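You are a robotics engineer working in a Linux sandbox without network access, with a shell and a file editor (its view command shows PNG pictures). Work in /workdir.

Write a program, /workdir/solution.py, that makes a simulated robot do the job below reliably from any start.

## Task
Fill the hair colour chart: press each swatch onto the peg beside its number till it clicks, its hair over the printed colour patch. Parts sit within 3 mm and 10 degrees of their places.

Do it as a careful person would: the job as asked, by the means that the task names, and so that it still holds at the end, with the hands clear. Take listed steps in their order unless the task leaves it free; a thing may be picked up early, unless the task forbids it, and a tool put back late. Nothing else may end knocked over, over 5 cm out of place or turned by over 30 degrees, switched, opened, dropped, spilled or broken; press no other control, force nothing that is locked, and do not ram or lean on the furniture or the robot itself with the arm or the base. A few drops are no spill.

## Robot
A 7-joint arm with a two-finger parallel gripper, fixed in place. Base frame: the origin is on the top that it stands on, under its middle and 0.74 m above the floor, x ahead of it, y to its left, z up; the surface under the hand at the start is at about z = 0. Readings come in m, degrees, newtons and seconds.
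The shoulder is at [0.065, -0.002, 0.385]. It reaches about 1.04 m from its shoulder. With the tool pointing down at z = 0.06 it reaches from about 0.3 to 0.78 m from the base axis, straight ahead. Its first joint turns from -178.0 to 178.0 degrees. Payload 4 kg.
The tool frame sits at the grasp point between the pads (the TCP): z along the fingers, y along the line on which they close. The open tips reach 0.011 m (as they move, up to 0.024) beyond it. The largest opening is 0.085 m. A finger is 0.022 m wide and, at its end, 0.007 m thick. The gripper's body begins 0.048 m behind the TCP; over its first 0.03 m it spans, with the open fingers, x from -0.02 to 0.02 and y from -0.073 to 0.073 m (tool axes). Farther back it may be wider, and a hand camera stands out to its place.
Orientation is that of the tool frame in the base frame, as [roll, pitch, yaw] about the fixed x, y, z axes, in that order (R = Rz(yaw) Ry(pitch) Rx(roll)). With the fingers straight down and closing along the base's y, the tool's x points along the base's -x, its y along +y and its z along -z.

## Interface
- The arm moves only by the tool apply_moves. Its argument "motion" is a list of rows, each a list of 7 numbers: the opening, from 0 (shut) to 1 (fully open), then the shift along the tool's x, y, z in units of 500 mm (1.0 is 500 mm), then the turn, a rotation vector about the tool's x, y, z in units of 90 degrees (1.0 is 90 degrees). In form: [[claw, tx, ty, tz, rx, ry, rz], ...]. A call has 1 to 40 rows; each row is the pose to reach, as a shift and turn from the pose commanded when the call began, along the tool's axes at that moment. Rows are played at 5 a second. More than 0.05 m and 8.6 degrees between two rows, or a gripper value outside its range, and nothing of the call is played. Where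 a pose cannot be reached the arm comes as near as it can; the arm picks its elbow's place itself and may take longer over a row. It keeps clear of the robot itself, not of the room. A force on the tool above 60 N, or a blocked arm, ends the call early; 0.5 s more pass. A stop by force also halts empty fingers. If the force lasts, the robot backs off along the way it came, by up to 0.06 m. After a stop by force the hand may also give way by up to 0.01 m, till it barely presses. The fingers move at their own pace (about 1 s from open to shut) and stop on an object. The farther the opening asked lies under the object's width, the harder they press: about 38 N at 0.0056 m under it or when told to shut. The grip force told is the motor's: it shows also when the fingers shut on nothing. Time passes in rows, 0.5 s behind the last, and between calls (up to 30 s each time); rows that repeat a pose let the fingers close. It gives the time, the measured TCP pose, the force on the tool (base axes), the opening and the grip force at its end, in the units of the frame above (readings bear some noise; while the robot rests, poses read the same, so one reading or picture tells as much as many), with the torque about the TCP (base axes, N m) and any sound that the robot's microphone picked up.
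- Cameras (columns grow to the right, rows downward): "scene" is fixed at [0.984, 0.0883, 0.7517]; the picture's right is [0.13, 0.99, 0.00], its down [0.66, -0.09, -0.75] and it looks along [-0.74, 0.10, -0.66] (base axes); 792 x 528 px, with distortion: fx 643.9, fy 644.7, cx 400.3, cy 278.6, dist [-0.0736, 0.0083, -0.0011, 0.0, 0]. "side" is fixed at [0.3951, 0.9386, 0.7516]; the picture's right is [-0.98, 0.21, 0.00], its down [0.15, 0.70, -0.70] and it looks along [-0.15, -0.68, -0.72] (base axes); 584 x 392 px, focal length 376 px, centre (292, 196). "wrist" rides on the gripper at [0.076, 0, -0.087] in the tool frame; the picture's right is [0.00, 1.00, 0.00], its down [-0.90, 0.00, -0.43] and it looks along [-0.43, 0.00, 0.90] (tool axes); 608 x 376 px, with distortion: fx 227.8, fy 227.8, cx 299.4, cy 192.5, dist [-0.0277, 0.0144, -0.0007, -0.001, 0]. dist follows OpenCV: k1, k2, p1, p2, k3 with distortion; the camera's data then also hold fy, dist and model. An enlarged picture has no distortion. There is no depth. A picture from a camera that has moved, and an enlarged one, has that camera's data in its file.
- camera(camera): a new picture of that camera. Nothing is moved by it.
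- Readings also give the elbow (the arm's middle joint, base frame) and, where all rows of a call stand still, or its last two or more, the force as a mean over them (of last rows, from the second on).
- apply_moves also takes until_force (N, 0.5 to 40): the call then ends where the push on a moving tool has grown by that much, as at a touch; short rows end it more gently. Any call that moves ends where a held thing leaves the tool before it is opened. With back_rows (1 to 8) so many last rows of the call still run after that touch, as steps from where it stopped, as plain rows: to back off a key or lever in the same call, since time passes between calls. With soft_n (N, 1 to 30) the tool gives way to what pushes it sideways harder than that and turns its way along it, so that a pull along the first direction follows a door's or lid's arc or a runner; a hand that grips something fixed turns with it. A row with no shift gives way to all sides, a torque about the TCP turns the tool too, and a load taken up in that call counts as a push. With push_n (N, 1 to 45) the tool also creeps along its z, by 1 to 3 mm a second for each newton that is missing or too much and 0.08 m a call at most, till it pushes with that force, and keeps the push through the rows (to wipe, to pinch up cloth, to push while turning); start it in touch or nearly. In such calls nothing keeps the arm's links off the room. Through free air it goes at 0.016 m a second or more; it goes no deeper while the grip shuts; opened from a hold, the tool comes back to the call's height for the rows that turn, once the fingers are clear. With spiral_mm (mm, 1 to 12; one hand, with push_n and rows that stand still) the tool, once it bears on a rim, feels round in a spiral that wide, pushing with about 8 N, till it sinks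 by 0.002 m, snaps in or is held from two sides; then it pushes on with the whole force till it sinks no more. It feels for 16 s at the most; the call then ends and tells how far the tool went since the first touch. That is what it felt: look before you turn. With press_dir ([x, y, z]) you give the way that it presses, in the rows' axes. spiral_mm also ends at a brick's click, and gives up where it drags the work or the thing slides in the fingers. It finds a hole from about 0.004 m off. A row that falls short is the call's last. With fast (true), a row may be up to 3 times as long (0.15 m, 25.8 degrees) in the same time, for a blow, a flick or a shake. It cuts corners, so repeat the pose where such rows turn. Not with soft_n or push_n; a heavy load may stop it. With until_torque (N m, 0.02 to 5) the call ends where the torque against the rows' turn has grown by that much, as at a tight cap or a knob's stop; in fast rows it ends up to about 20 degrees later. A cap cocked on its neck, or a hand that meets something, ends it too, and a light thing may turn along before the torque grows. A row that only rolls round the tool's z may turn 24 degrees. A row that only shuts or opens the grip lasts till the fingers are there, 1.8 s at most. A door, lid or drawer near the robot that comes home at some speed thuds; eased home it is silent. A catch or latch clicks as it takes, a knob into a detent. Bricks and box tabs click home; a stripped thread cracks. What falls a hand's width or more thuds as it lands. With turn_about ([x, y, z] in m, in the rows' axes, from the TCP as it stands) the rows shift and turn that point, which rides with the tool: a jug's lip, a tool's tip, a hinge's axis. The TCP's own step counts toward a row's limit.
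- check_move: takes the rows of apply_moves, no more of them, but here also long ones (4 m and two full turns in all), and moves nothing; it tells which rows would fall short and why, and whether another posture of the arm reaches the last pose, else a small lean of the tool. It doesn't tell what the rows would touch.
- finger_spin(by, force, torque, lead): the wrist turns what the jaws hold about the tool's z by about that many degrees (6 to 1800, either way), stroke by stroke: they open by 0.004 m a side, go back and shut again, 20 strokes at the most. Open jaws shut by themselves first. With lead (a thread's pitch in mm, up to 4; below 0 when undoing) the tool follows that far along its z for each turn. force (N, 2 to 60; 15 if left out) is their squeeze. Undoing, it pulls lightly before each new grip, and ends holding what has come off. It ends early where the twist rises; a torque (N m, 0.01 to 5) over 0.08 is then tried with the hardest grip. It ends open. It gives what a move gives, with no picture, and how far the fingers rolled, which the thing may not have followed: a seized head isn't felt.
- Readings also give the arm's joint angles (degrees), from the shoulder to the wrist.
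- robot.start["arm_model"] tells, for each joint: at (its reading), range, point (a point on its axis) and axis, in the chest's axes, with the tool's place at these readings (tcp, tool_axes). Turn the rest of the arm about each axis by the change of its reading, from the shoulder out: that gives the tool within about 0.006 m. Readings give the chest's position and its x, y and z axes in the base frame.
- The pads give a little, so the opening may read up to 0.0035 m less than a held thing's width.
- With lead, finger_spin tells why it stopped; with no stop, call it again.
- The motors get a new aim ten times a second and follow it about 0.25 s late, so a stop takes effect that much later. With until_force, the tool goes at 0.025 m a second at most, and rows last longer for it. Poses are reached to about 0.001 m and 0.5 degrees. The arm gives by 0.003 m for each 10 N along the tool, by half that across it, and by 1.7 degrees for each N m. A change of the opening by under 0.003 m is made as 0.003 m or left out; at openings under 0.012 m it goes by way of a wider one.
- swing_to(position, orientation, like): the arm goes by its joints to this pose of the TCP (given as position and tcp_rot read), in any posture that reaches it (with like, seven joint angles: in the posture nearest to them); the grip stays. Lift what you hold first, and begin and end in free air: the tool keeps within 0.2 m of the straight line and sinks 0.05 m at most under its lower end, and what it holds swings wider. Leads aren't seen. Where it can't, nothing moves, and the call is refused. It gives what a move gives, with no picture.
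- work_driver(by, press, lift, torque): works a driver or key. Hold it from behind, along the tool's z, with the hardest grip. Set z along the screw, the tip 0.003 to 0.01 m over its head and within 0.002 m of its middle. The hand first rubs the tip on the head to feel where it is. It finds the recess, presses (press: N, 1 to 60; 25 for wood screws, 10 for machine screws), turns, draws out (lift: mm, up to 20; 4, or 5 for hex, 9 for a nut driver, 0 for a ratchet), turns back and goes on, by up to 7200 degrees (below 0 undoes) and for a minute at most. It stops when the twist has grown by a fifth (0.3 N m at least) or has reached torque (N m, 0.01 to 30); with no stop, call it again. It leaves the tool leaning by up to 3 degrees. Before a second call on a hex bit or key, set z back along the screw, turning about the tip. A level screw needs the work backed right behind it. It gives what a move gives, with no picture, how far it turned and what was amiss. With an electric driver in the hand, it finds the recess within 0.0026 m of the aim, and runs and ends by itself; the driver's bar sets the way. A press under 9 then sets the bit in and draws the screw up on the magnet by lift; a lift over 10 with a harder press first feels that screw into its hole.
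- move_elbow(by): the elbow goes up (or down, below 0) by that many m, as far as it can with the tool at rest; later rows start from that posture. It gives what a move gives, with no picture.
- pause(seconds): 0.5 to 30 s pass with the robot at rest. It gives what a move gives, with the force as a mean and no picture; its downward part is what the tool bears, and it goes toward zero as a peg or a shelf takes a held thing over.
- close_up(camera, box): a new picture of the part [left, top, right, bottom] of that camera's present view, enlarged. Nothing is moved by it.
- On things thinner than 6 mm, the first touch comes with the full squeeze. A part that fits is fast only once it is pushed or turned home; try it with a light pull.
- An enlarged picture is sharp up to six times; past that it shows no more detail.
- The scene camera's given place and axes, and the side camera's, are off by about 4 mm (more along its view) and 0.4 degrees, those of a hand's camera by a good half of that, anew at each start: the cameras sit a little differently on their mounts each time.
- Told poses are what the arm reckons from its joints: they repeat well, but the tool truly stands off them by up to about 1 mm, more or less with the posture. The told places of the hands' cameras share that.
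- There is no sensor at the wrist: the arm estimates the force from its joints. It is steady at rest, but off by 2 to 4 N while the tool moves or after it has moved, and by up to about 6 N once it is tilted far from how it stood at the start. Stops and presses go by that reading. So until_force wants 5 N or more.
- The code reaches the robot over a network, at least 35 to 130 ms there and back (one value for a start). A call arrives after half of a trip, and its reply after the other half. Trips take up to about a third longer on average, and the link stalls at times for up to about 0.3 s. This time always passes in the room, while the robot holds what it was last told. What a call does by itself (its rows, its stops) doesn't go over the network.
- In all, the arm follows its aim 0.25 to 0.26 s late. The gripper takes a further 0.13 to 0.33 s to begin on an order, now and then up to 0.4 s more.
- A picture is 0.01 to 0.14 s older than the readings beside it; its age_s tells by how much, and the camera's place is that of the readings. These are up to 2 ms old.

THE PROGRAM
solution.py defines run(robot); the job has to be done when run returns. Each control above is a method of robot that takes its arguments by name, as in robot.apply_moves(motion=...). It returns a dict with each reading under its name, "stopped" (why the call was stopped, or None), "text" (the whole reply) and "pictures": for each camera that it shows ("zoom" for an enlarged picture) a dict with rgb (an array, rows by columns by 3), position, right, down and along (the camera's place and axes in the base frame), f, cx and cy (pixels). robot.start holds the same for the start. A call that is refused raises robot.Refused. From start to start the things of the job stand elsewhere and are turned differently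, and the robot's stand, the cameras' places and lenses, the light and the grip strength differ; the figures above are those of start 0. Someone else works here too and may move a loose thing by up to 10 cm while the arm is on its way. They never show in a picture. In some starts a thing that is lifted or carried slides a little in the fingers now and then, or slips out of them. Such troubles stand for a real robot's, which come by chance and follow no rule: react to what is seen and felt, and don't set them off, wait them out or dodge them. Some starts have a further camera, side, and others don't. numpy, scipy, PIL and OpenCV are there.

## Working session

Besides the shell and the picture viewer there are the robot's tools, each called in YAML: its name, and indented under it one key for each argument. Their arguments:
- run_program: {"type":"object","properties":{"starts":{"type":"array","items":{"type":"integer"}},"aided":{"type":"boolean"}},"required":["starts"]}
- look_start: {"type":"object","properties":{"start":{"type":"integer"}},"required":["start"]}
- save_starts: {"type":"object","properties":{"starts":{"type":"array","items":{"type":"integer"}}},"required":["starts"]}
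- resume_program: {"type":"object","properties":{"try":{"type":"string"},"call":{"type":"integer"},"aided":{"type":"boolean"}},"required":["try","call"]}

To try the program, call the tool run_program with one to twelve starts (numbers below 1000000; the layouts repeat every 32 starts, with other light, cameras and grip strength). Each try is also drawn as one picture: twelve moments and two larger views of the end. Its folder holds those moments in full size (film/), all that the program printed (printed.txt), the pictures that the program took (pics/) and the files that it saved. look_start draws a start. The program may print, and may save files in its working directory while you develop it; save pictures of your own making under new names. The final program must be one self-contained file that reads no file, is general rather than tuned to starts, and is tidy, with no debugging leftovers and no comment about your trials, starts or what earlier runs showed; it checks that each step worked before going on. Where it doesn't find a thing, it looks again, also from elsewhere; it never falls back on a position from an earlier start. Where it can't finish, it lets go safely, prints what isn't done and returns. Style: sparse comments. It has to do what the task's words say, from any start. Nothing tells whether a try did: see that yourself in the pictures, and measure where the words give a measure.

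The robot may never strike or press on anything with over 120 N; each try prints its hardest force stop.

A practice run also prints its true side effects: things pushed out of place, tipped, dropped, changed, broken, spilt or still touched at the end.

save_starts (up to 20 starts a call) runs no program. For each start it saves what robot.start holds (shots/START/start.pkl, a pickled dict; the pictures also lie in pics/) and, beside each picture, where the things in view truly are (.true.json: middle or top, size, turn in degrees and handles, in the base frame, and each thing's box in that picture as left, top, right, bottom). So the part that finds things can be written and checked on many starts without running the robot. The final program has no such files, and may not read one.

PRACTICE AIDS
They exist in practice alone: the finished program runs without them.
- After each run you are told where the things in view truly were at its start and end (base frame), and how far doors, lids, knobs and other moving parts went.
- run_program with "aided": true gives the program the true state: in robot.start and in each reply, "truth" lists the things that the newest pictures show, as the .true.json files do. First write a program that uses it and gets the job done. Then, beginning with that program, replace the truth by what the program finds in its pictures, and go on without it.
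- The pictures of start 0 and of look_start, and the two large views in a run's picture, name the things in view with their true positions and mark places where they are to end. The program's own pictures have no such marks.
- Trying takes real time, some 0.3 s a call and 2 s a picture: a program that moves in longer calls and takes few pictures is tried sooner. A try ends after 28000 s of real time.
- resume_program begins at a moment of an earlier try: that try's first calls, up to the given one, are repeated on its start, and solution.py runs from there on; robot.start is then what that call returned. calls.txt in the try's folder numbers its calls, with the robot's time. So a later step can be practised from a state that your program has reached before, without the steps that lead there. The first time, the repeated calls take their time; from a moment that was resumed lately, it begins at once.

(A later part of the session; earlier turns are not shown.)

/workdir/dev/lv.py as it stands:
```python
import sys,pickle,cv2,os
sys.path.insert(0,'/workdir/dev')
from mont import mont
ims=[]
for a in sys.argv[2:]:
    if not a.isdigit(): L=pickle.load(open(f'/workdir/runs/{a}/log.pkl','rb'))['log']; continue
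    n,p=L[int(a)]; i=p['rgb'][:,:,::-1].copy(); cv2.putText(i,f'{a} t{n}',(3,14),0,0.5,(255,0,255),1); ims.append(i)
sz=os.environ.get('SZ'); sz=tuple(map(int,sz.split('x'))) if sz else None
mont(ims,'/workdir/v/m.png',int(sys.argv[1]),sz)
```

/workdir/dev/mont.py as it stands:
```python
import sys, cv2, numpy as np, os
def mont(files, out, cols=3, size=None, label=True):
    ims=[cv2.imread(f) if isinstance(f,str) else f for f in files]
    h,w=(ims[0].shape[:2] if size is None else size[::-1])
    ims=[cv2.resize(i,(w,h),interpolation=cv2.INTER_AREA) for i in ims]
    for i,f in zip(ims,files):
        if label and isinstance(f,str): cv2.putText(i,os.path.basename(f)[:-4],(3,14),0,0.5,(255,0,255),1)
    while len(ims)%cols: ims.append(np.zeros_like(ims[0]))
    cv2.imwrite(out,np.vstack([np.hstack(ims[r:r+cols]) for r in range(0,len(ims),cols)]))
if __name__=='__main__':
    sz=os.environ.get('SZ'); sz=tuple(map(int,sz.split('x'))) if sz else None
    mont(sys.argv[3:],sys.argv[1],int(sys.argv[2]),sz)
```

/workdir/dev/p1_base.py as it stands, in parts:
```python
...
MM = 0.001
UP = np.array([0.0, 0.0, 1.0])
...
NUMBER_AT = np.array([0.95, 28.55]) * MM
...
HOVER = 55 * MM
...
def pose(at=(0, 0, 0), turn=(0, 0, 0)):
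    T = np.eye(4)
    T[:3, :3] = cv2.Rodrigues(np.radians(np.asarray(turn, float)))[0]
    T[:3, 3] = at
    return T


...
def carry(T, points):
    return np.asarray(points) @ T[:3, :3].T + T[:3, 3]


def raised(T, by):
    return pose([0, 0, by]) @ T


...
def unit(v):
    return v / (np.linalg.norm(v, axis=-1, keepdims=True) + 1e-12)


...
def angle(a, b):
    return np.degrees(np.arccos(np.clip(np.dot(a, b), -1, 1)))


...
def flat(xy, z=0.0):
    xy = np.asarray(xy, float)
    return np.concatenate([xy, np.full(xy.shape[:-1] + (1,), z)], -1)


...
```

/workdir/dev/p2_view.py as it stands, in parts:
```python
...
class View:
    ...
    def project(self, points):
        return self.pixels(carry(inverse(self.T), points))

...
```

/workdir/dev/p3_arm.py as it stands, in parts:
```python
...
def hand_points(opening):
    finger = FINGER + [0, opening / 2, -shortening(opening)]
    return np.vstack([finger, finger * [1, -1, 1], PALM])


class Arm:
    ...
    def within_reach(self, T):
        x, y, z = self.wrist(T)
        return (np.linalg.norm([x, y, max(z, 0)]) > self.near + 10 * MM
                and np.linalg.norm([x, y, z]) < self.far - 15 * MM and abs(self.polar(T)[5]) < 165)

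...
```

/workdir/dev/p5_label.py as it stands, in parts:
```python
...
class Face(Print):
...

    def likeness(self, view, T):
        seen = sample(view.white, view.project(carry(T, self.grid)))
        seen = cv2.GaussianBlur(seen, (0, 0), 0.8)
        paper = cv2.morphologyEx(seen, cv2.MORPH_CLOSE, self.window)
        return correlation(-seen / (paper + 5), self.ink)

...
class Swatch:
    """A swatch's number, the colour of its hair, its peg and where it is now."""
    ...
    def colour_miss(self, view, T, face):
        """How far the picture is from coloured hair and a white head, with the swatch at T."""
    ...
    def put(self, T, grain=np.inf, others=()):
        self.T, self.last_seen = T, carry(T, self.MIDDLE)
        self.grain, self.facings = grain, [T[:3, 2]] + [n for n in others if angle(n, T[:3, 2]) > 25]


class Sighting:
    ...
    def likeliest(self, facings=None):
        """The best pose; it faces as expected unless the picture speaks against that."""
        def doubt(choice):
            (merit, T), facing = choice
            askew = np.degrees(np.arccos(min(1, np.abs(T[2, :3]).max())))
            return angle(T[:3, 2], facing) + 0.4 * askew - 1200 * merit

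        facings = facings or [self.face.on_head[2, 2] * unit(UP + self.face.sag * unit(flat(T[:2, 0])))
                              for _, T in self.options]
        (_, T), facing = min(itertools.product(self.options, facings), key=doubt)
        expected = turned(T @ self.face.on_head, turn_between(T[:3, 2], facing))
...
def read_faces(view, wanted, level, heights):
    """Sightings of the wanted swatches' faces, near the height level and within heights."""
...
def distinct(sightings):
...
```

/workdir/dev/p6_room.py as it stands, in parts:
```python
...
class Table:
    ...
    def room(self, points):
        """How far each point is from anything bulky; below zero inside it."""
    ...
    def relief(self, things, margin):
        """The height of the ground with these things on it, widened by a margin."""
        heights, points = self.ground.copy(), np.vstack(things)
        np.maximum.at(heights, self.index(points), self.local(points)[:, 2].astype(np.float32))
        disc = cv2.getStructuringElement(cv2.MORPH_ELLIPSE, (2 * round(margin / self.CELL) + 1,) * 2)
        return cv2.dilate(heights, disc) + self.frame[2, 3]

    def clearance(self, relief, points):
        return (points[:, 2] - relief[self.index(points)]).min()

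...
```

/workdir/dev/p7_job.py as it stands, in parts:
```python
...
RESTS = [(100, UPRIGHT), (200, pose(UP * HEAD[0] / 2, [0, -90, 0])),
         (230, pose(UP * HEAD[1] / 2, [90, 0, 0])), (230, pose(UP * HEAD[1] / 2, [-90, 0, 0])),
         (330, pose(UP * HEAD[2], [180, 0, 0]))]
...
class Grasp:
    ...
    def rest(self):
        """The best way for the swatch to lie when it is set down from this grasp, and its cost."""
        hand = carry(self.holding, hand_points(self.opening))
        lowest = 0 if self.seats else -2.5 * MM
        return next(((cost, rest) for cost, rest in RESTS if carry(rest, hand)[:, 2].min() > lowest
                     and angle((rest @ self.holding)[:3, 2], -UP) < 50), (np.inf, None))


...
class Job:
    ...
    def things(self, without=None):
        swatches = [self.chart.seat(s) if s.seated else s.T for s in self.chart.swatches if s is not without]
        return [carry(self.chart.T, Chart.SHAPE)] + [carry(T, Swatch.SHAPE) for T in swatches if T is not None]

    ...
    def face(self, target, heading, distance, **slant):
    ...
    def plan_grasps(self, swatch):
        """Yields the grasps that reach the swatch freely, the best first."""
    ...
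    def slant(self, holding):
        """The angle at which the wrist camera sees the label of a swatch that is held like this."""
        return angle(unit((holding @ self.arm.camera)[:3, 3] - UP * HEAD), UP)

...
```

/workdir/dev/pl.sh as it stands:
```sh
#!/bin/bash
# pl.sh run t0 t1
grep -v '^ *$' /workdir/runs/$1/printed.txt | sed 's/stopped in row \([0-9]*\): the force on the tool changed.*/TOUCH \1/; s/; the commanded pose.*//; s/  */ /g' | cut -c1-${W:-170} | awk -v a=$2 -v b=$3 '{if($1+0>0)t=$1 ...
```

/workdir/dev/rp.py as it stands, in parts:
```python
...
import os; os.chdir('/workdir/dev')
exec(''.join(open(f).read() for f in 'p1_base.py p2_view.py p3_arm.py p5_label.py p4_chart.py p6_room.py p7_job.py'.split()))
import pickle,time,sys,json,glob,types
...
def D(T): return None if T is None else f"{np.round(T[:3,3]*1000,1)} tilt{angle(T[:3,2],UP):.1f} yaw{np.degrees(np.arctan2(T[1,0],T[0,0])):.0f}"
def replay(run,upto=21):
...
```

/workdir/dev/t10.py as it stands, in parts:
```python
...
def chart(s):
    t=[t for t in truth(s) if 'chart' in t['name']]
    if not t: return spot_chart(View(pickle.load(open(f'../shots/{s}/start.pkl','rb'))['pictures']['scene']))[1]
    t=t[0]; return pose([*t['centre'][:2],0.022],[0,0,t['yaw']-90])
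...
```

```bash
cd /workdir; W=150 dev/pl.sh 014_start0 50 220 | head -70; echo; W=150 dev/pl.sh 014_start42 255 350 | head -50
```

```text
#21  51.5 observe -> h0.05 75 [256.1 621.3 8.4] tilt3.4 yaw101.4; 48 [280.3 572.1 8.4] tilt3.4 yaw-7.9
#22 #23  55.3 observe -> h0.05 48 75 10
#24 #25  58.6 observe -> h0.05 10 [332. 616.7 8.4] tilt3.4 yaw131.0; 75 [257. 620.9 8.4] tilt3.4 yaw101.4
#26 #27  61.9 observe -> h0.05 75 [256.9 620.5 8.4] tilt3.4 yaw101.4; 48 [281.1 571.2 8.4] tilt3.4 yaw-7.9
#28 #29  71.0 observe -> h0.05 10 [331.2 617.4 8.5] tilt3.4 yaw130.7; 75 [255.9 621.5 8.3] tilt3.4 yaw101.4
#30 UPSET FAILED the hand has no room round it
 71.0 recover 
 71.0 fit_swatch 75
 71.0 search 75
#31  74.3 observe 75 -> h0.07 75 [256.5 621.2 8.4] tilt3.4 yaw101.3; 10 [331.2 617.4 8.5] tilt3.4 yaw130.7
 74.3 pick 75
#32  81.7 observe -> h0.055 10 75 48
#33  81.7 observe -> h0.022 75 [256.2 620.5 8.4] tilt3.4 yaw101.4
 81.7 take 75 ('head', 0, 0, 180) cost 0 hold [ 0. 0. 26.7] joints [ 61. 74. -38. 47. 40. 73. 11.]
 86.8 grip -> 0.024 F[-1.6, 1.3, -1.1]
 86.8 insert 75
#34  91.0 track -> True [344.8 259.7 21.7] tilt0.0 yaw-0.1 legible 5
#35  91.0 measure_hold 75 -> [-0.1 -0.3 27. ] z [-0.3 -0. ] y 0.7 w 0.024
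 92.7 settle -> [-0.4 0.1 -0.3] 0.4deg F[-0.8, 1.8, -0.6] w 0.024
 95.1 feel -> [391.6 366.4 49.9] F[1.1, 0.5, 2.7] TOUCH 9
 95.1 on_peg 75 -> True [-0.3 0.2 1.3] [ 0.3 -0. -0.2]
 96.2 grip -> 0.0327 F[0.8, 0.4, 2.2]
#36  97.3 observe -> h0.022 75 [391.7 366.7 23.1] tilt0.3 yaw-0.3
 97.3 on_peg 75 -> True [-0.3 0. 1.5] [ 0.3 -0. -0.2]
 97.3 press_home 75
 100.8 feel -> [392. 367. 63.2] F[0.1, 0.2, 1.0] TOUCH 6
 100.8 move [392.2 367.5 62.9] [-5.0, -4.2, 23.6] 0.0 
 102.6 move [392. 367.3 61.7] [-6.8, -8.0, 37.9] 0.0 heard: snap
 105.3 pick 10
#37  110.7 observe -> h0.055 10 [331.6 617.4 8.5] tilt3.4 yaw131.0; 63 [370.9 572.1 8.4] tilt3.4 yaw4.0
#38  110.7 observe -> h0.022 10 [331.6 617.3 8.9] tilt3.4 yaw130.9
 110.7 take 10 ('ends', 45, 0, 0) cost 67 hold [15.5 7.7 25. ] joints [108. 68. 38. 101. -26. -9. -31.]
 116.6 feel -> [315.5 625.7 31.2] F[-1.0, -2.7, 0.5] TOUCH 6
 118.7 grip -> 0.0489 F[-3.0, 0.5, 0.2]
 120.2 set_down 10
 127.3 feel -> [184.7 447.1 23. ] F[1.4, 0.4, -1.8] TOUCH 9
 128.4 grip -> 0.0579 F[1.1, 0.6, -2.4]
 129.6 set_down 10 -> [160.5 429. 11.9] tilt90.0 yaw89.9
#39  132.4 fit_swatch 10
 132.4 search 10
#40  133.3 observe 10 -> h0.07 
#41  136.7 observe 10 -> h0.13 34 [257.1 518.5 8.5] tilt3.4 yaw-127.4
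 136.7 check_chart 
#42  141.1 track -> True [345.4 260.3 21.7] tilt0.0 yaw-0.0 legible 14
#43  141.1 observe 10 -> h0.115 
 141.1 survey 
#44  146.5 observe -> h0.115 48 7 63 34 10 26
#45 #46  149.1 observe -> h0.115 48 [280.5 571. 8.3] tilt3.4 yaw-7.9; 63 [370.9 572.1 8.4] tilt3.4 yaw4.0
#47 #48  152.8 observe -> h0.115 48 7 63 34 26
#49 #50  157.9 observe -> h0.115 45 1 39 4 71 57 8
#51 #52  160.4 observe -> h0.115 52 45 1 71
#53 #54  164.4 observe -> h0.115 1 52 45 39 4 57 71
#55  164.4 pick 10
#56  170.3 observe -> h0.055 48 [265.3 429.4 38.8] tilt0.3 yaw-0.4
Swatch 10: it is no longer where it was
 170.3 recover 
 170.3 fit_swatch 10
 170.3 search 10
#57  172.2 observe 10 -> h0.07 
#58  175.8 observe 10 -> h0.13 34 [257.5 518.3 8.7] tilt3.4 yaw-127.5
 175.8 check_chart 
#59  184.8 track -> True [345.2 260.2 21.8] tilt0.0 yaw-0.1 legible 15
#60  184.8 observe 10 -> h0.115 
 184.8 survey 
#61  190.5 observe -> h0.115 45 1 39 4 71 57 8
#62 #63  193.2 observe -> h0.115 52 1 45 71
#64 #65  197.2 observe -> h0.115 1 52 39 4 45 57 71
#66 #67  203.4 observe -> h0.115 48 7 63 34 10 26
#68 #69  205.9 observe -> h0.115 48 [280.1 571.3 8.3] tilt3.4 yaw-7.5; 63 [370.9 572.1 8.4] tilt3.4 yaw4.0
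#70 #71  209.7 observe -> h0.115 48 7 63 34 26

 259.7 feel -> [140.8 478. 22.7] F[0.1, 1.1, -1.1] TOUCH 9
 260.9 grip -> 0.058 F[1.5, 1.9, -1.6]
 262.1 set_down 48 -> [136.1 454.2 12.3] tilt90.0 yaw135.1
#63  264.9 fit_swatch 48
 264.9 search 48
#64  265.9 observe 48 -> h0.07 
#65  269.4 observe 48 -> h0.13 34 [280.7 565.8 8.9] tilt3.4 yaw3.7
 269.4 check_chart 
#66  274.2 track -> True [345.2 309.6 22.2] tilt0.0 yaw0.1 legible 14
#67  274.2 observe 48 -> h0.115 
 274.2 survey 
#68  280.2 observe -> h0.115 45 57 39 8 71
#69 #70  282.9 observe -> h0.115 45 1 52 71
#71 #72  287.0 observe -> h0.115 1 52 45 8 57 39 71
#73 #74  292.4 observe -> h0.115 7 63 26 34 48
#75 #76  295.0 observe -> h0.115 75 10 63
#77 #78  299.0 observe -> h0.115 7 63 75 10 34
#79  299.0 pick 48
#80  303.8 observe -> h0.055 
Swatch 48: it is no longer where it was
 303.8 recover 
 303.8 fit_swatch 48
 303.8 search 48
#81  305.9 observe 48 -> h0.07 
#82  309.5 observe 48 -> h0.13 
 309.5 check_chart 
#83  317.7 track -> True [345.3 309.7 22.1] tilt0.0 yaw0.1 legible 14
#84  317.7 observe 48 -> h0.115 
 317.7 survey 
#85  323.6 observe -> h0.115 45 39 8 57 71
#86 #87  326.2 observe -> h0.115 45 1 52 71
#88 #89  330.4 observe -> h0.115 45 1 52 8 39 57 71
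#90 #91  335.9 observe -> h0.115 7 63 34 26 48
#92 #93  338.5 observe -> h0.115 75 10 63
#94 #95  342.6 observe -> h0.115 75 63 7 10 34
#96  342.6 pick 48
#97  347.3 observe -> h0.055 
Swatch 48: it is no longer where it was
 347.3 recover 
 347.3 fit_swatch 48
 347.3 search 48
#98  348.8 observe 48 -> h0.07 
```

```bash
cd /workdir; SZ=500x310 python3 dev/lv.py 3 014_start0 39 44 56 014_start42 63 73 80
```

```text
(no output)
```

View /workdir/v/m.png

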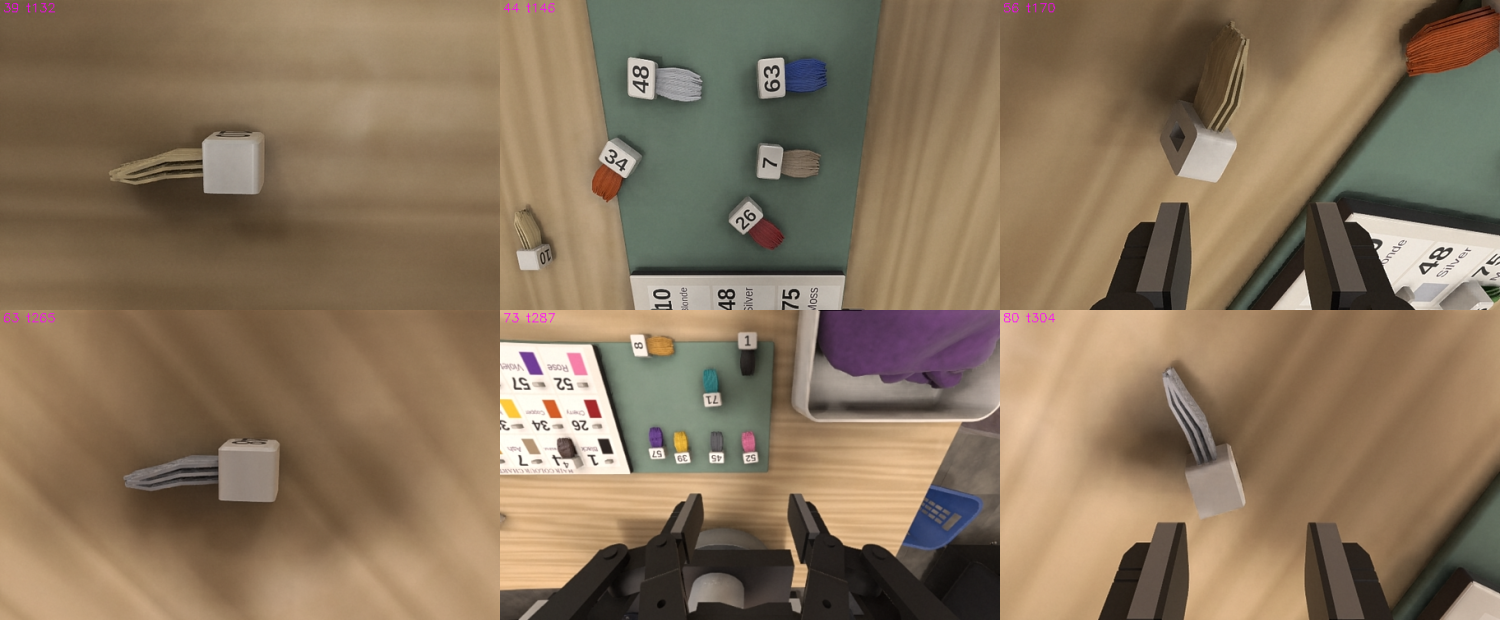

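```bash
cd /workdir/dev; cat > t21.py <<'E'
from rp import *
for run,n,ks in (('014_start0','10',[44,56]),('014_start42','48',[74,80])):
    j=replay(run); s=j.sw[n]
    for k in ks:
        v=View(j.L['log'][k][1])
        for wanted in j.chart.labels,{s:Swatch.SOCKET}:
          for g in distinct(read_faces(v,wanted,0.02,(0.008,0.055))):
            if g.swatch is s:
                print(run,k,'socket' if g.face is Swatch.SOCKET else 'label','like',round(g.likeness,3),'grain',round(g.grain*1000,2))
                for m,T in g.options: print('    ',round(m,3),round(s.colour_miss(v,T,g.face),2),round(g.face.likeness(v,T@g.face.on_head),3),D(T))
                T=g.likeliest(); print('  ->',D(T),round(g.face.likeness(v,T@g.face.on_head),3),round(s.colour_miss(v,T,g.face),2))
E
python3 t21.py; W=150 ./pl.sh 014_start57 130 175 | head -40
```

```text
014_start0 44 label like 0.967 grain 0.83
     0.919 0.28 0.941 [183.8 428.2  -0.1] tilt38.5 yaw107
     0.951 0.2 0.967 [159.2 433.9  11.4] tilt89.2 yaw89
  -> [183.8 428.2  -0.1] tilt38.5 yaw107 0.941 0.28
014_start0 56 socket like 0.935 grain 0.29
     0.897 0.48 0.935 [162.2 430.4   8.8] tilt132.6 yaw-118
     0.877 0.56 0.921 [162.1 430.5   8.8] tilt80.9 yaw-96
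     0.891 0.35 0.919 [162.  430.5   8.9] tilt81.7 yaw85
     0.919 0.19 0.934 [162.1 430.5   8.9] tilt132.3 yaw63
  -> [162.1 430.5   8.9] tilt132.3 yaw63 0.934 0.19
014_start42 74 label like 0.98 grain 0.88
     0.924 0.48 0.962 [146.4 466.5  -6.1] tilt12.5 yaw121
     0.946 0.43 0.98 [134.2 451.5   8.4] tilt88.9 yaw134
  -> [146.4 466.5  -6.1] tilt12.5 yaw121 0.962 0.48
 134.6 grip -> 0.0241 F[-3.1, -0.8, 0.9]
 136.2 insert 10
#50  139.0 track -> True [345.9 310.2 21.1] tilt0.0 yaw-0.1 legible 6
#51  139.0 measure_hold 10 -> [-8.1 -0.4 25.8] z [21.9 0.2] y 0.5 w 0.0241
 140.7 settle -> [ 0.4 0.4 -0.1] 0.2deg F[-2.5, -3.3, 2.8] w 0.0241
 143.4 feel -> [269.5 417.3 48.9] F[-2.4, -2.8, 3.6] TOUCH 10
 143.4 on_peg 10 -> True [0.6 0.5 1.9] [ 0.1 -0. 0.1]
 144.4 grip -> 0.0328 F[-2.1, -2.2, 2.2]
#52  145.6 observe -> h0.022 10 [277.3 417.4 22.9] tilt0.1 yaw0.3
 145.6 on_peg 10 -> True [0.3 0.1 1.7] [ 0.1 -0. 0.4]
 145.6 press_home 10
 149.4 feel -> [276.9 417.6 63.4] F[-1.3, -1.6, 1.1] TOUCH 6
 149.4 move [276.9 417.3 62. ] [-5.2, -7.8, 25.8] 0.0 heard: snap
 152.6 pick 7
#53  156.2 observe -> h0.055 26 [371. 510.8 8. ] tilt3.4 yaw3.9
UPSET FAILED it is no longer where it was
 156.2 recover 
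 156.2 fit_swatch 7
 156.2 search 7
#54  159.8 observe 7 -> h0.07 26 [371. 510.8 8. ] tilt3.4 yaw3.9
#55  163.6 observe 7 -> h0.13 7 63 26
 163.6 pick 7
 166.4 swing [ 32. 43. -54. 85. 36. 70. 58.] [ 72. 33. 18. 87. -11. 62. 96.] [0.2984, 0.4396, 0.28] 170.4 None
#56  174.0 observe -> h0.055 7 [324.5 613.5 8.2] tilt3.4 yaw-134.6; 63 [370.7 622.2 8. ] tilt3.4 yaw4.0
#57  174.0 observe -> h0.022 7 [323.6 612.6 7.2] tilt0.3 yaw-135.1
 174.0 take 7 ('head', 0, 0, 0) cost 0 hold [ 0. 0. 26.7] joints [ 82. 68. 38. 58. -39. 61. -2.]
```

```bash
cd /workdir/dev; cat > t20.py <<'E'
from rp import *
j=replay('014_start19'); s=j.sw['39']; tb=j.table
for k in (2,3):
  s.put(pose([0.5202,0.0943,0.0003])@RESTS[k][1]); print(D(s.T), s.T[:3,2])
  nar=tb.relief(j.things(s),2*MM)
  R=[]
  for f in j.grasps:
    T=s.T@f[0].holding
    if angle(T[:3,2],-UP)>60: continue
    for g in f:
        if g.rest[0]>=230: continue
        way=[s.T@g.holding@pose(-UP*b) for b in np.linspace(0,HOVER,6)]
        way+=[raised(way[-1],b) for b in (0.02,0.05,0.08)]
        P=[carry(W,hand_points(g.opening)) for W in way]
        a=min(tb.clearance(nar,p) for p in P)*1000; b=min(tb.room(p).min() for p in P)*1000
        R.append((round(min(a,b),1),round(a,1),round(b,1),g.kind,round(g.cost),j.arm.within_reach(T),g.rest[0],round(j.slant(g.holding))))
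  for r in sorted(R,reverse=True)[:12]: print(*r)
  print([(g.kind,round(g.cost),g.rest[0]) for g in itertools.islice(j.plan_grasps(s),8)])
E
python3 t20.py; W=150 ./pl.sh 014_start19 440 520
```

```text
[520.2  94.3  12.3] tilt90.0 yaw0 [ 0. -1.  0.]
3.4 10.7 3.4 ('ends', 45, 0, 180) 87 True 100 85
3.4 9.3 3.4 ('ends', 45, 0, 180) 69 True 100 86
3.4 6.4 3.4 ('ends', 45, 0, 180) 65 True 100 85
3.3 9.3 3.3 ('ends', 45, 0, 0) 69 True 100 14
3.3 7.9 3.3 ('ends', 45, 0, 180) 83 True 100 84
3.2 5.0 3.2 ('ends', 45, 0, 180) 51 True 100 85
3.1 10.7 3.1 ('ends', 45, 0, 0) 87 True 100 14
3.1 5.0 3.1 ('ends', 45, 0, 0) 51 True 100 12
2.8 6.4 2.8 ('ends', 45, 0, 0) 65 True 100 12
2.2 4.0 2.2 ('ends', 45, 0, 180) 44 True 100 86
2.2 4.0 2.2 ('ends', 45, 0, 0) 44 True 100 12
1.8 3.6 1.8 ('ends', 45, 0, 180) 69 True 100 83
[(('ends', 45, 0, 0), 44, 100), (('ends', 45, 0, 180), 44, 100), (('faces', 180, 0, 0), 0, 230), (('ends', 90, 0, 180), 40, 230), (('faces', 165, 0, 0), 0, 230), (('faces', 195, 0, 0), 0, 230), (('faces', 210, 0, 180), 0, 230), (('ends', 105, 0, 180), 40, 230)]
[520.2  94.3  12.3] tilt90.0 yaw0 [0. 1. 0.]
12.2 12.2 68.2 ('ends', -32, 0, 0) 99 True 100 73
11.1 11.1 69.1 ('ends', -32, 0, 0) 81 True 100 74
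10.7 10.7 88.7 ('ends', 315, 0, 180) 87 True 100 14
10.7 10.7 88.7 ('ends', 315, 0, 0) 87 True 100 85
9.3 9.3 89.4 ('ends', 315, 0, 180) 69 True 100 14
9.3 9.3 89.4 ('ends', 315, 0, 0) 69 True 100 86
8.8 8.8 67.1 ('ends', -32, 0, 0) 87 True 100 72
7.9 7.9 87.3 ('ends', 315, 0, 180) 83 True 100 13
7.9 7.9 87.3 ('ends', 315, 0, 0) 83 True 100 84
7.7 7.7 67.8 ('ends', -32, 0, 0) 69 True 100 73
6.7 6.7 68.5 ('ends', -32, 0, 0) 55 True 100 73
6.4 6.4 88.0 ('ends', 315, 0, 180) 65 True 100 13
[(('ends', 315, 0, 180), 44, 100), (('ends', -32, 0, 0), 48, 100), (('ends', 315, 0, 0), 44, 100), (('faces', 0, 0, 180), 0, 230), (('faces', 8, 0, 180), 0, 230), (('faces', -8, 0, 180), 0, 230), (('faces', -16, 0, 0), 0, 230), (('faces', 16, 0, 180), 0, 230)]
 440.9 take 39 ('faces', 195, 0, 180) cost 11 hold [-5.7 21.2 8. ] joints [-36. 60. -49. 116. 73. 23. 86.]
 445.8 grip -> 0.016 F[0.2, -1.3, 0.3]
 447.4 insert 39
 447.4 set_down 39
 456.3 feel -> [526.4 102.3 27.7] F[0.1, -1.6, 0.8] None
 457.3 grip -> 0.0248 F[0.1, -1.4, 1.0]
 458.5 set_down 39 -> [520.2 94.3 12.3] tilt90.0 yaw-179.7
 458.5 pick 39
#58  462.8 observe -> h0.055 39 [508.4 94.8 12.6] tilt90.0 yaw-179.7
#59  462.8 observe -> h0.022 39 [508.4 94.3 12.3] tilt90.0 yaw-179.7
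 462.8 take 39 ('ends', 45, 0, 0) cost 87 hold [15.5 19. 19.3] joints [ 31. 70. -17. 75. 50. 79. 19.]
 468.8 grip -> 0.0488 F[-2.1, -0.5, -1.1]
 470.4 insert 39
 470.4 set_down 39
 480.5 feel -> [535.5 113.1 22.6] F[-0.2, -3.1, 0.4] TOUCH 10
 481.5 grip -> 0.0576 F[0.0, -3.2, -0.7]
 482.7 set_down 39 -> [520.2 94.3 0.3] tilt0.0 yaw0.3
 482.7 pick 39
#60  487.3 observe -> h0.055 39 [520.8 96.1 0.5] tilt0.0 yaw-0.5
#61  487.3 observe -> h0.022 39 [520. 96.3 1.1] tilt3.5 yaw-0.6
 487.3 take 39 ('head', 0, 0, 180) cost 0 hold [ 0. 0. 26.7] joints [ -1. 50. -20. 102. 29. 33. -36.]
 492.5 grip -> 0.024 F[-0.4, 0.5, 0.6]
 492.5 insert 39
#62  496.1 track -> True [344.4 260.7 22.1] tilt0.1 yaw0.3 legible 7
#63  496.1 measure_hold 39 -> [-0.4 -0.2 27.3] z [-0.6 -0. ] y 0.7 w 0.024
 499.7 settle -> [-0.1 0.4 0.6] 0.2deg F[0.0, -0.6, -0.3] w 0.024
 502.3 feel -> [333.7 247.4 50.9] F[0.2, -1.6, 1.7] TOUCH 10
 502.3 on_peg 39 -> True [ 0.6 -0.1 1.5] [-0.2 -0.1 0. ]
 503.4 grip -> 0.0328 F[0.1, -1.8, 0.9]
#64  504.6 observe -> h0.022 39 [333.6 247.6 23.5] tilt0.1 yaw0.5
 504.6 on_peg 39 -> True [ 0.2 -0. 1.4] [-0.2 -0.1 0.2]
 504.6 press_home 39
 507.9 feel -> [332.9 247.5 63.3] F[-1.3, 0.5, 2.0] TOUCH 5
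 507.9 move [332.5 247.4 62.1] [-5.2, -2.6, 26.3] 0.0 heard: snap
Not done: swatches 1, 4, 7, 8, 10, 26, 34, 45, 48, 52, 57, 63, 71, 75
SUMMARY t 510.9 snaps 1 swings 0 peak 27 left ['1', '4', '7', '8', '10', '26', '34', '45', '48', '52', '57', '63', '71', '75'] ['39 laid faces165', '3
```

```bash
cd /workdir/dev; python3 - <<'E'
import re
def sub(f,a,b,n=1):
    s=open(f).read(); assert s.count(a)>=1,(f,a); open(f,'w').write(s.replace(a,b) if n==0 else s.replace(a,b,n))
sub('p5_label.py','''            return angle(T[:3, 2], facing) + 0.4 * askew - 1200 * merit

        facings = facings or [self.face.on_head[2, 2] * unit(UP + self.face.sag * unit(flat(T[:2, 0])))
                              for _, T in self.options]
''','''            return angle(T[:3, 2], facing) + 0.4 * askew - 15 * abs(facing[2]) - 1200 * merit

        facings = facings or [n for _, T in self.options for n in self.face.resting(T)]
''')
sub('p5_label.py','''    def likeness(self, view, T):
''','''    def resting(self, T):
        """The ways that a swatch turned like T faces when it lies with this face in sight."""
        return self.on_head[2, 2] * unit(UP + self.sag * unit(flat(T[:2, 0]))), unit(flat(T[:2, 2]))

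    def likeness(self, view, T):
''')
E
cat > t22.py <<'E'
from rp import *
from multiprocessing import Pool
def one(run):
    j=replay(run,9); out=[]; n=0
    for k,(t,p) in enumerate(j.L['log']):
        v=View(p)
        if v.f[0]<240 or (k>21 and v.f[0]>1300): continue
        pr=[s.peg+flat(NUMBER_AT) for s in j.chart.swatches]; px=v.project(carry(j.chart.T,pr))
        if k>60: break
        for g in distinct([s for s in read_faces(v,j.chart.labels,0.022,(0.008,0.055)) if not any(map(s.covers,px))]):
            T=g.likeliest(); n+=1
            if angle(T[:3,2],UP)>12: out.append(f"{run} {k} {g.swatch.number} {D(T)} "+str([(round(m,3),round(angle(o[:3,2],UP))) for m,o in g.options]))
    return n,out
runs=sorted(os.path.basename(r) for r in glob.glob('../runs/01[14]_*'))
for n,o in Pool(os.cpu_count()).map(one,runs): print(n,*o[:6],sep='\n   ')
E
nproc; time python3 t22.py
```

```text
2
48
   011_start19 1 4 [447.8   7.8   0.1] tilt15.4 yaw-24 [(np.float32(0.904), 15), (np.float32(0.84), 97)]
   011_start19 1 7 [359.3 408.2  22.6] tilt101.0 yaw-100 [(np.float32(0.832), 35), (np.float32(0.839), 101)]
   011_start19 5 7 [324.8 366.6  -2.2] tilt23.5 yaw109 [(np.float32(0.874), 58), (np.float32(0.867), 23)]
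   011_start19 10 4 [443.5  15.7   0.4] tilt15.6 yaw-23 [(np.float32(0.972), 16), (np.float32(0.935), 54)]
   011_start19 12 52 [ 273.6 -148.5    2.9] tilt20.7 yaw118 [(np.float32(0.982), 21), (np.float32(0.961), 40)]
   011_start19 14 52 [ 270.3 -151.3   -4. ] tilt19.2 yaw117 [(np.float32(0.969), 19), (np.float32(0.929), 66)]
75
   011_start34 1 8 [453.6  12.4  -6. ] tilt12.8 yaw-39 [(np.float32(0.936), 13), (np.float32(0.866), 89), (np.float32(0.851), 90), (np.float32(0.871), 14)]
   011_start34 1 7 [325.4 188.2  14.9] tilt41.0 yaw109 [(np.float32(0.841), 57), (np.float32(0.859), 41)]
   011_start34 5 7 [326.4 309.8  17.4] tilt22.7 yaw109 [(np.float32(0.89), 58), (np.float32(0.888), 23)]
   011_start34 10 45 [ 230.4 -104.4   -0.9] tilt17.7 yaw-62 [(np.float32(0.937), 65), (np.float32(0.976), 18)]
   011_start34 10 8 [452.2  21.   -5.9] tilt12.3 yaw-42 [(np.float32(0.974), 12), (np.float32(0.936), 62), (np.float32(0.876), 62), (np.float32(0.873), 12)]
   011_start34 12 45 [ 231.1 -102.7    2. ] tilt17.6 yaw-61 [(np.float32(0.941), 75), (np.float32(0.963), 18)]
75
   011_start4 1 4 [353.3 -39.2  -0.3] tilt18.4 yaw61 [(np.float32(0.88), 101), (np.float32(0.918), 18)]
   011_start4 1 7 [224.6 185.4  24.6] tilt41.4 yaw109 [(np.float32(0.832), 55), (np.float32(0.851), 41)]
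   011_start4 5 7 [230.7 316.    3.7] tilt15.3 yaw110 [(np.float32(0.86), 49), (np.float32(0.855), 15)]
   011_start4 10 4 [347.5 -34.4  11.2] tilt19.6 yaw59 [(np.float32(0.959), 20), (np.float32(0.945), 50)]
   011_start4 12 52 [ 139.3 -144.3   11.8] tilt24.1 yaw-67 [(np.float32(0.907), 76), (np.float32(0.933), 24)]
   011_start4 14 52 [ 136.4 -142.7    6.2] tilt22.7 yaw-65 [(np.float32(0.879), 82), (np.float32(0.921), 23)]
84
   011_start42 1 7 [382.4 343.5  35.4] tilt16.7 yaw102 [(np.float32(0.826), 65), (np.float32(0.847), 17)]
   011_start42 5 7 [325.8 412.4  15.4] tilt20.5 yaw112 [(np.float32(0.859), 53), (np.float32(0.856), 20)]
   011_start42 7 7 [382.4 226.4  32.4] tilt21.9 yaw110 [(np.float32(0.846), 63), (np.float32(0.85), 22)]
   011_start42 16 26 [445.8 545.3   5.1] tilt24.3 yaw-67 [(np.float32(0.959), 24), (np.float32(0.876), 64)]
   011_start42 34 7 [259.3 300.2  57.5] tilt72.4 yaw3 [(np.float32(0.913), 72)]
   011_start42 36 7 [258.8 300.8  57.6] tilt74.6 yaw25 [(np.float32(0.905), 75)]
79
   011_start43 7 7 [384.3 171.   26. ] tilt37.5 yaw105 [(np.float32(0.86), 60), (np.float32(0.861), 38)]
   011_start43 12 52 [241.9 -88.3   4. ] tilt28.5 yaw111 [(np.float32(0.952), 29), (np.float32(0.893), 73)]
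   011_start43 14 52 [240.8 -89.6   2.6] tilt28.8 yaw110 [(np.float32(0.903), 29), (np.float32(0.842), 88)]
   011_start43 16 7 [445.  558.6   8.3] tilt30.3 yaw70 [(np.float32(0.929), 68), (np.float32(0.966), 30)]
   011_start43 16 34 [237.2 570.2   2.3] tilt24.1 yaw-38 [(np.float32(0.849), 73), (np.float32(0.874), 24)]
   011_start43 35 7 [442.6 555.1   5.7] tilt28.6 yaw75 [(np.float32(0.989), 29), (np.float32(0.989), 46)]
78
   011_start46 1 7 [327.1 291.1  18.7] tilt30.6 yaw112 [(np.float32(0.823), 47), (np.float32(0.836), 31)]
   011_start46 5 7 [335.5 364.8  37.9] tilt56.4 yaw118 [(np.float32(0.884), 56), (np.float32(0.872), 44)]
   011_start46 12 1 [452.3 -95.5   0.3] tilt22.9 yaw67 [(np.float32(0.929), 61), (np.float32(0.951), 23)]
   011_start46 18 75 [245.8 685.3   9.6] tilt15.9 yaw-152 [(np.float32(0.982), 16), (np.float32(0.93), 54)]
   011_start46 20 75 [243.8 686.2   6.5] tilt15.5 yaw-153 [(np.float32(0.938), 68), (np.float32(0.977), 16)]
   011_start46 33 8 [257.5 355.5  57.9] tilt72.2 yaw-4 [(np.float32(0.924), 72)]
81
   011_start49 7 7 [334.  126.1  28.9] tilt15.5 yaw110 [(np.float32(0.831), 58), (np.float32(0.843), 16)]
   011_start49 24 8 [205.7 258.3  57.7] tilt71.5 yaw-3 [(np.float32(0.91), 72)]
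84
   011_start50 1 8 [455.2 -20.3   7.8] tilt19.3 yaw123 [(np.float32(0.868), 98), (np.float32(0.932), 19), (np.float32(0.849), 20), (np.float32(0.828), 98)]
   011_start50 10 8 [456.6 -17.6  -0.3] tilt21.0 yaw123 [(np.float32(0.935), 68), (np.float32(0.973), 21), (np.float32(0.895), 21), (np.float32(0.874), 68)]
   011_start50 16 34 [241.  455.7   2.9] tilt30.9 yaw-100 [(np.float32(0.857), 79), (np.float32(0.95), 31)]
   011_start50 18 10 [444.  570.9   8.5] tilt28.8 yaw72 [(np.float32(0.937), 73), (np.float32(0.968), 29)]
   011_start50 20 34 [236.4 452.5  -3.6] tilt30.2 yaw-101 [(np.float32(0.861), 94), (np.float32(0.916), 30)]
   011_start50 23 1 [270.   79.5  43.7] tilt14.2 yaw-1 [(np.float32(0.925), 88), (np.float32(0.956), 14)]
84
   011_start52 1 7 [481.2  79.3  22.1] tilt14.9 yaw63 [(np.float32(0.838), 60), (np.float32(0.858), 15)]
   011_start52 5 7 [488.  164.6  14.2] tilt24.3 yaw66 [(np.float32(0.857), 56), (np.float32(0.857), 24)]
   011_start52 7 7 [354.1 -46.3  22.8] tilt41.3 yaw63 [(np.float32(0.845), 57), (np.float32(0.842), 41)]
   011_start52 10 4 [ 329.  -181.4    0.2] tilt12.4 yaw152 [(np.float32(0.959), 56), (np.float32(0.974), 12)]
   011_start52 16 7 [679.6 167.1   1.2] tilt12.5 yaw75 [(np.float32(0.972), 57), (np.float32(0.98), 12)]
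   011_start52 28 4 [ 328.7 -180.6    2.4] tilt12.7 yaw152 [(np.float32(0.968), 13), (np.float32(0.952), 61)]
77
   011_start55 3 7 [269.5 326.2  21.7] tilt62.8 yaw17 [(np.float32(0.82), 70), (np.float32(0.842), 63)]
   011_start55 5 7 [278.5 311.4  18.4] tilt20.1 yaw110 [(np.float32(0.878), 55), (np.float32(0.878), 20)]
   011_start55 10 4 [405.7 -61.6   2. ] tilt21.1 yaw111 [(np.float32(0.934), 62), (np.float32(0.965), 21)]
   011_start55 16 7 [395.2 498.2  13.8] tilt37.7 yaw-95 [(np.float32(0.97), 38), (np.float32(0.906), 77)]
   011_start55 18 10 [402.8 575.1   2. ] tilt27.3 yaw-98 [(np.float32(0.974), 27), (np.float32(0.942), 74)]
   011_start55 18 7 [401.1 491.5  -1.5] tilt36.2 yaw-96 [(np.float32(0.874), 36)]
80
   011_start57 1 7 [324.6 286.6  14.9] tilt39.1 yaw110 [(np.float32(0.842), 58), (np.float32(0.859), 39)]
   011_start57 7 7 [386.7 169.7  19.1] tilt32.6 yaw104 [(np.float32(0.856), 59), (np.float32(0.849), 33)]
   011_start57 10 39 [252.3  64.2   5.7] tilt18.8 yaw-164 [(np.float32(0.967), 19), (np.float32(0.874), 59)]
   011_start57 10 4 [453.2  47.1  -5.6] tilt26.2 yaw63 [(np.float32(0.916), 65), (np.float32(0.945), 26)]
   011_start57 14 39 [251.6  65.2   5.6] tilt19.6 yaw-165 [(np.float32(0.869), 77), (np.float32(0.939), 20)]
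   011_start57 18 75 [230.4 667.7  -0.2] tilt12.5 yaw78 [(np.float32(0.974), 12), (np.float32(0.943), 58)]
79
   011_start60 5 7 [330.3 409.9  11.7] tilt24.2 yaw109 [(np.float32(0.865), 58), (np.float32(0.864), 24)]
   011_start60 7 7 [381.2 167.3  19.7] tilt39.1 yaw107 [(np.float32(0.857), 57), (np.float32(0.849), 39)]
   011_start60 16 7 [437.5 585.   13.3] tilt18.5 yaw-2 [(np.float32(0.98), 18), (np.float32(0.969), 54)]
   011_start60 16 48 [234.1 600.8  -0.3] tilt20.9 yaw108 [(np.float32(0.978), 21), (np.float32(0.943), 68)]
   011_start60 27 4 [256.4 236.7  57.7] tilt72.7 yaw-1 [(np.float32(0.937), 73)]
   011_start60 39 8 [294.4 357.1  57.1] tilt70.3 yaw-1 [(np.float32(0.861), 70), (np.float32(0.832), 68), (np.float32(0.792), 8)]
102
   014_start0 1 8 [453.5  20.2  -6.6] tilt25.4 yaw79 [(np.float32(0.879), 98), (np.float32(0.931), 25), (np.float32(0.854), 25), (np.float32(0.826), 99)]
   014_start0 5 7 [329.  358.9  22.2] tilt16.8 yaw111 [(np.float32(0.855), 49), (np.float32(0.851), 17)]
   014_start0 9 45 [245.7 -58.2   7.9] tilt15.1 yaw173 [(np.float32(0.982), 15), (np.float32(0.951), 58)]
   014_start0 9 8 [450.3  24.6   6.6] tilt26.6 yaw81 [(np.float32(0.918), 70), (np.float32(0.956), 27), (np.float32(0.886), 28), (np.float32(0.873), 72)]
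   014_start0 11 45 [247.3 -59.   11.2] tilt15.2 yaw174 [(np.float32(0.972), 15), (np.float32(0.934), 73)]
   014_start0 13 45 [244.4 -57.4   6.2] tilt13.8 yaw172 [(np.float32(0.971), 14), (np.float32(0.94), 71)]
53
   014_start19 1 4 [448.7   5.1  -2.5] tilt17.3 yaw-24 [(np.float32(0.916), 17), (np.float32(0.854), 97)]
   014_start19 1 7 [272.7 178.4  19.6] tilt56.7 yaw-67 [(np.float32(0.848), 57), (np.float32(0.835), 43)]
   014_start19 5 7 [327.  367.9  -4.9] tilt16.5 yaw108 [(np.float32(0.881), 54), (np.float32(0.881), 16)]
   014_start19 9 4 [442.3  14.3   4.1] tilt15.7 yaw-24 [(np.float32(0.973), 16), (np.float32(0.936), 55)]
   014_start19 11 52 [ 273.3 -148.4    2.3] tilt20.8 yaw118 [(np.float32(0.982), 21), (np.float32(0.961), 40)]
   014_start19 13 52 [ 270.5 -150.8   -3.2] tilt20.2 yaw117 [(np.float32(0.966), 20), (np.float32(0.926), 67)]
88
   014_start42 1 7 [382.8 345.   33.1] tilt14.6 yaw102 [(np.float32(0.811), 63), (np.float32(0.839), 15)]
   014_start42 5 7 [327.5 413.   14.1] tilt16.3 yaw110 [(np.float32(0.872), 49), (np.float32(0.871), 16)]
   014_start42 15 26 [445.2 545.7   7.1] tilt24.8 yaw-67 [(np.float32(0.955), 25), (np.float32(0.875), 66)]
   014_start42 26 4 [520.6  48.5   9.9] tilt90.0 yaw-179 [(np.float32(0.908), 23), (np.float32(0.968), 91)]
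   014_start42 34 7 [329.8 233.1  41. ] tilt59.5 yaw-63 [(np.float32(0.869), 60), (np.float32(0.807), 28)]
   014_start42 42 26 [448.9 543.6  -1.3] tilt22.5 yaw-65 [(np.float32(0.95), 23), (np.float32(0.869), 64)]
74
   014_start57 1 7 [325.5 286.2  14.2] tilt36.7 yaw111 [(np.float32(0.842), 55), (np.float32(0.857), 37)]
   014_start57 7 7 [385.3 168.2  27.6] tilt33.0 yaw104 [(np.float32(0.863), 60), (np.float32(0.864), 33)]
   014_start57 9 39 [252.7  64.1   6. ] tilt18.8 yaw-164 [(np.float32(0.966), 19), (np.float32(0.874), 59)]
   014_start57 9 4 [453.3  46.8  -5.5] tilt26.8 yaw63 [(np.float32(0.918), 65), (np.float32(0.946), 27)]
   014_start57 13 39 [252.5  64.3   7.5] tilt17.9 yaw-164 [(np.float32(0.86), 76), (np.float32(0.94), 18)]
   014_start57 17 75 [231.  668.2   0.5] tilt12.6 yaw78 [(np.float32(0.974), 13), (np.float32(0.944), 58)]
real	3m12.702s
user	6m8.562s
sys	0m3.382s
```

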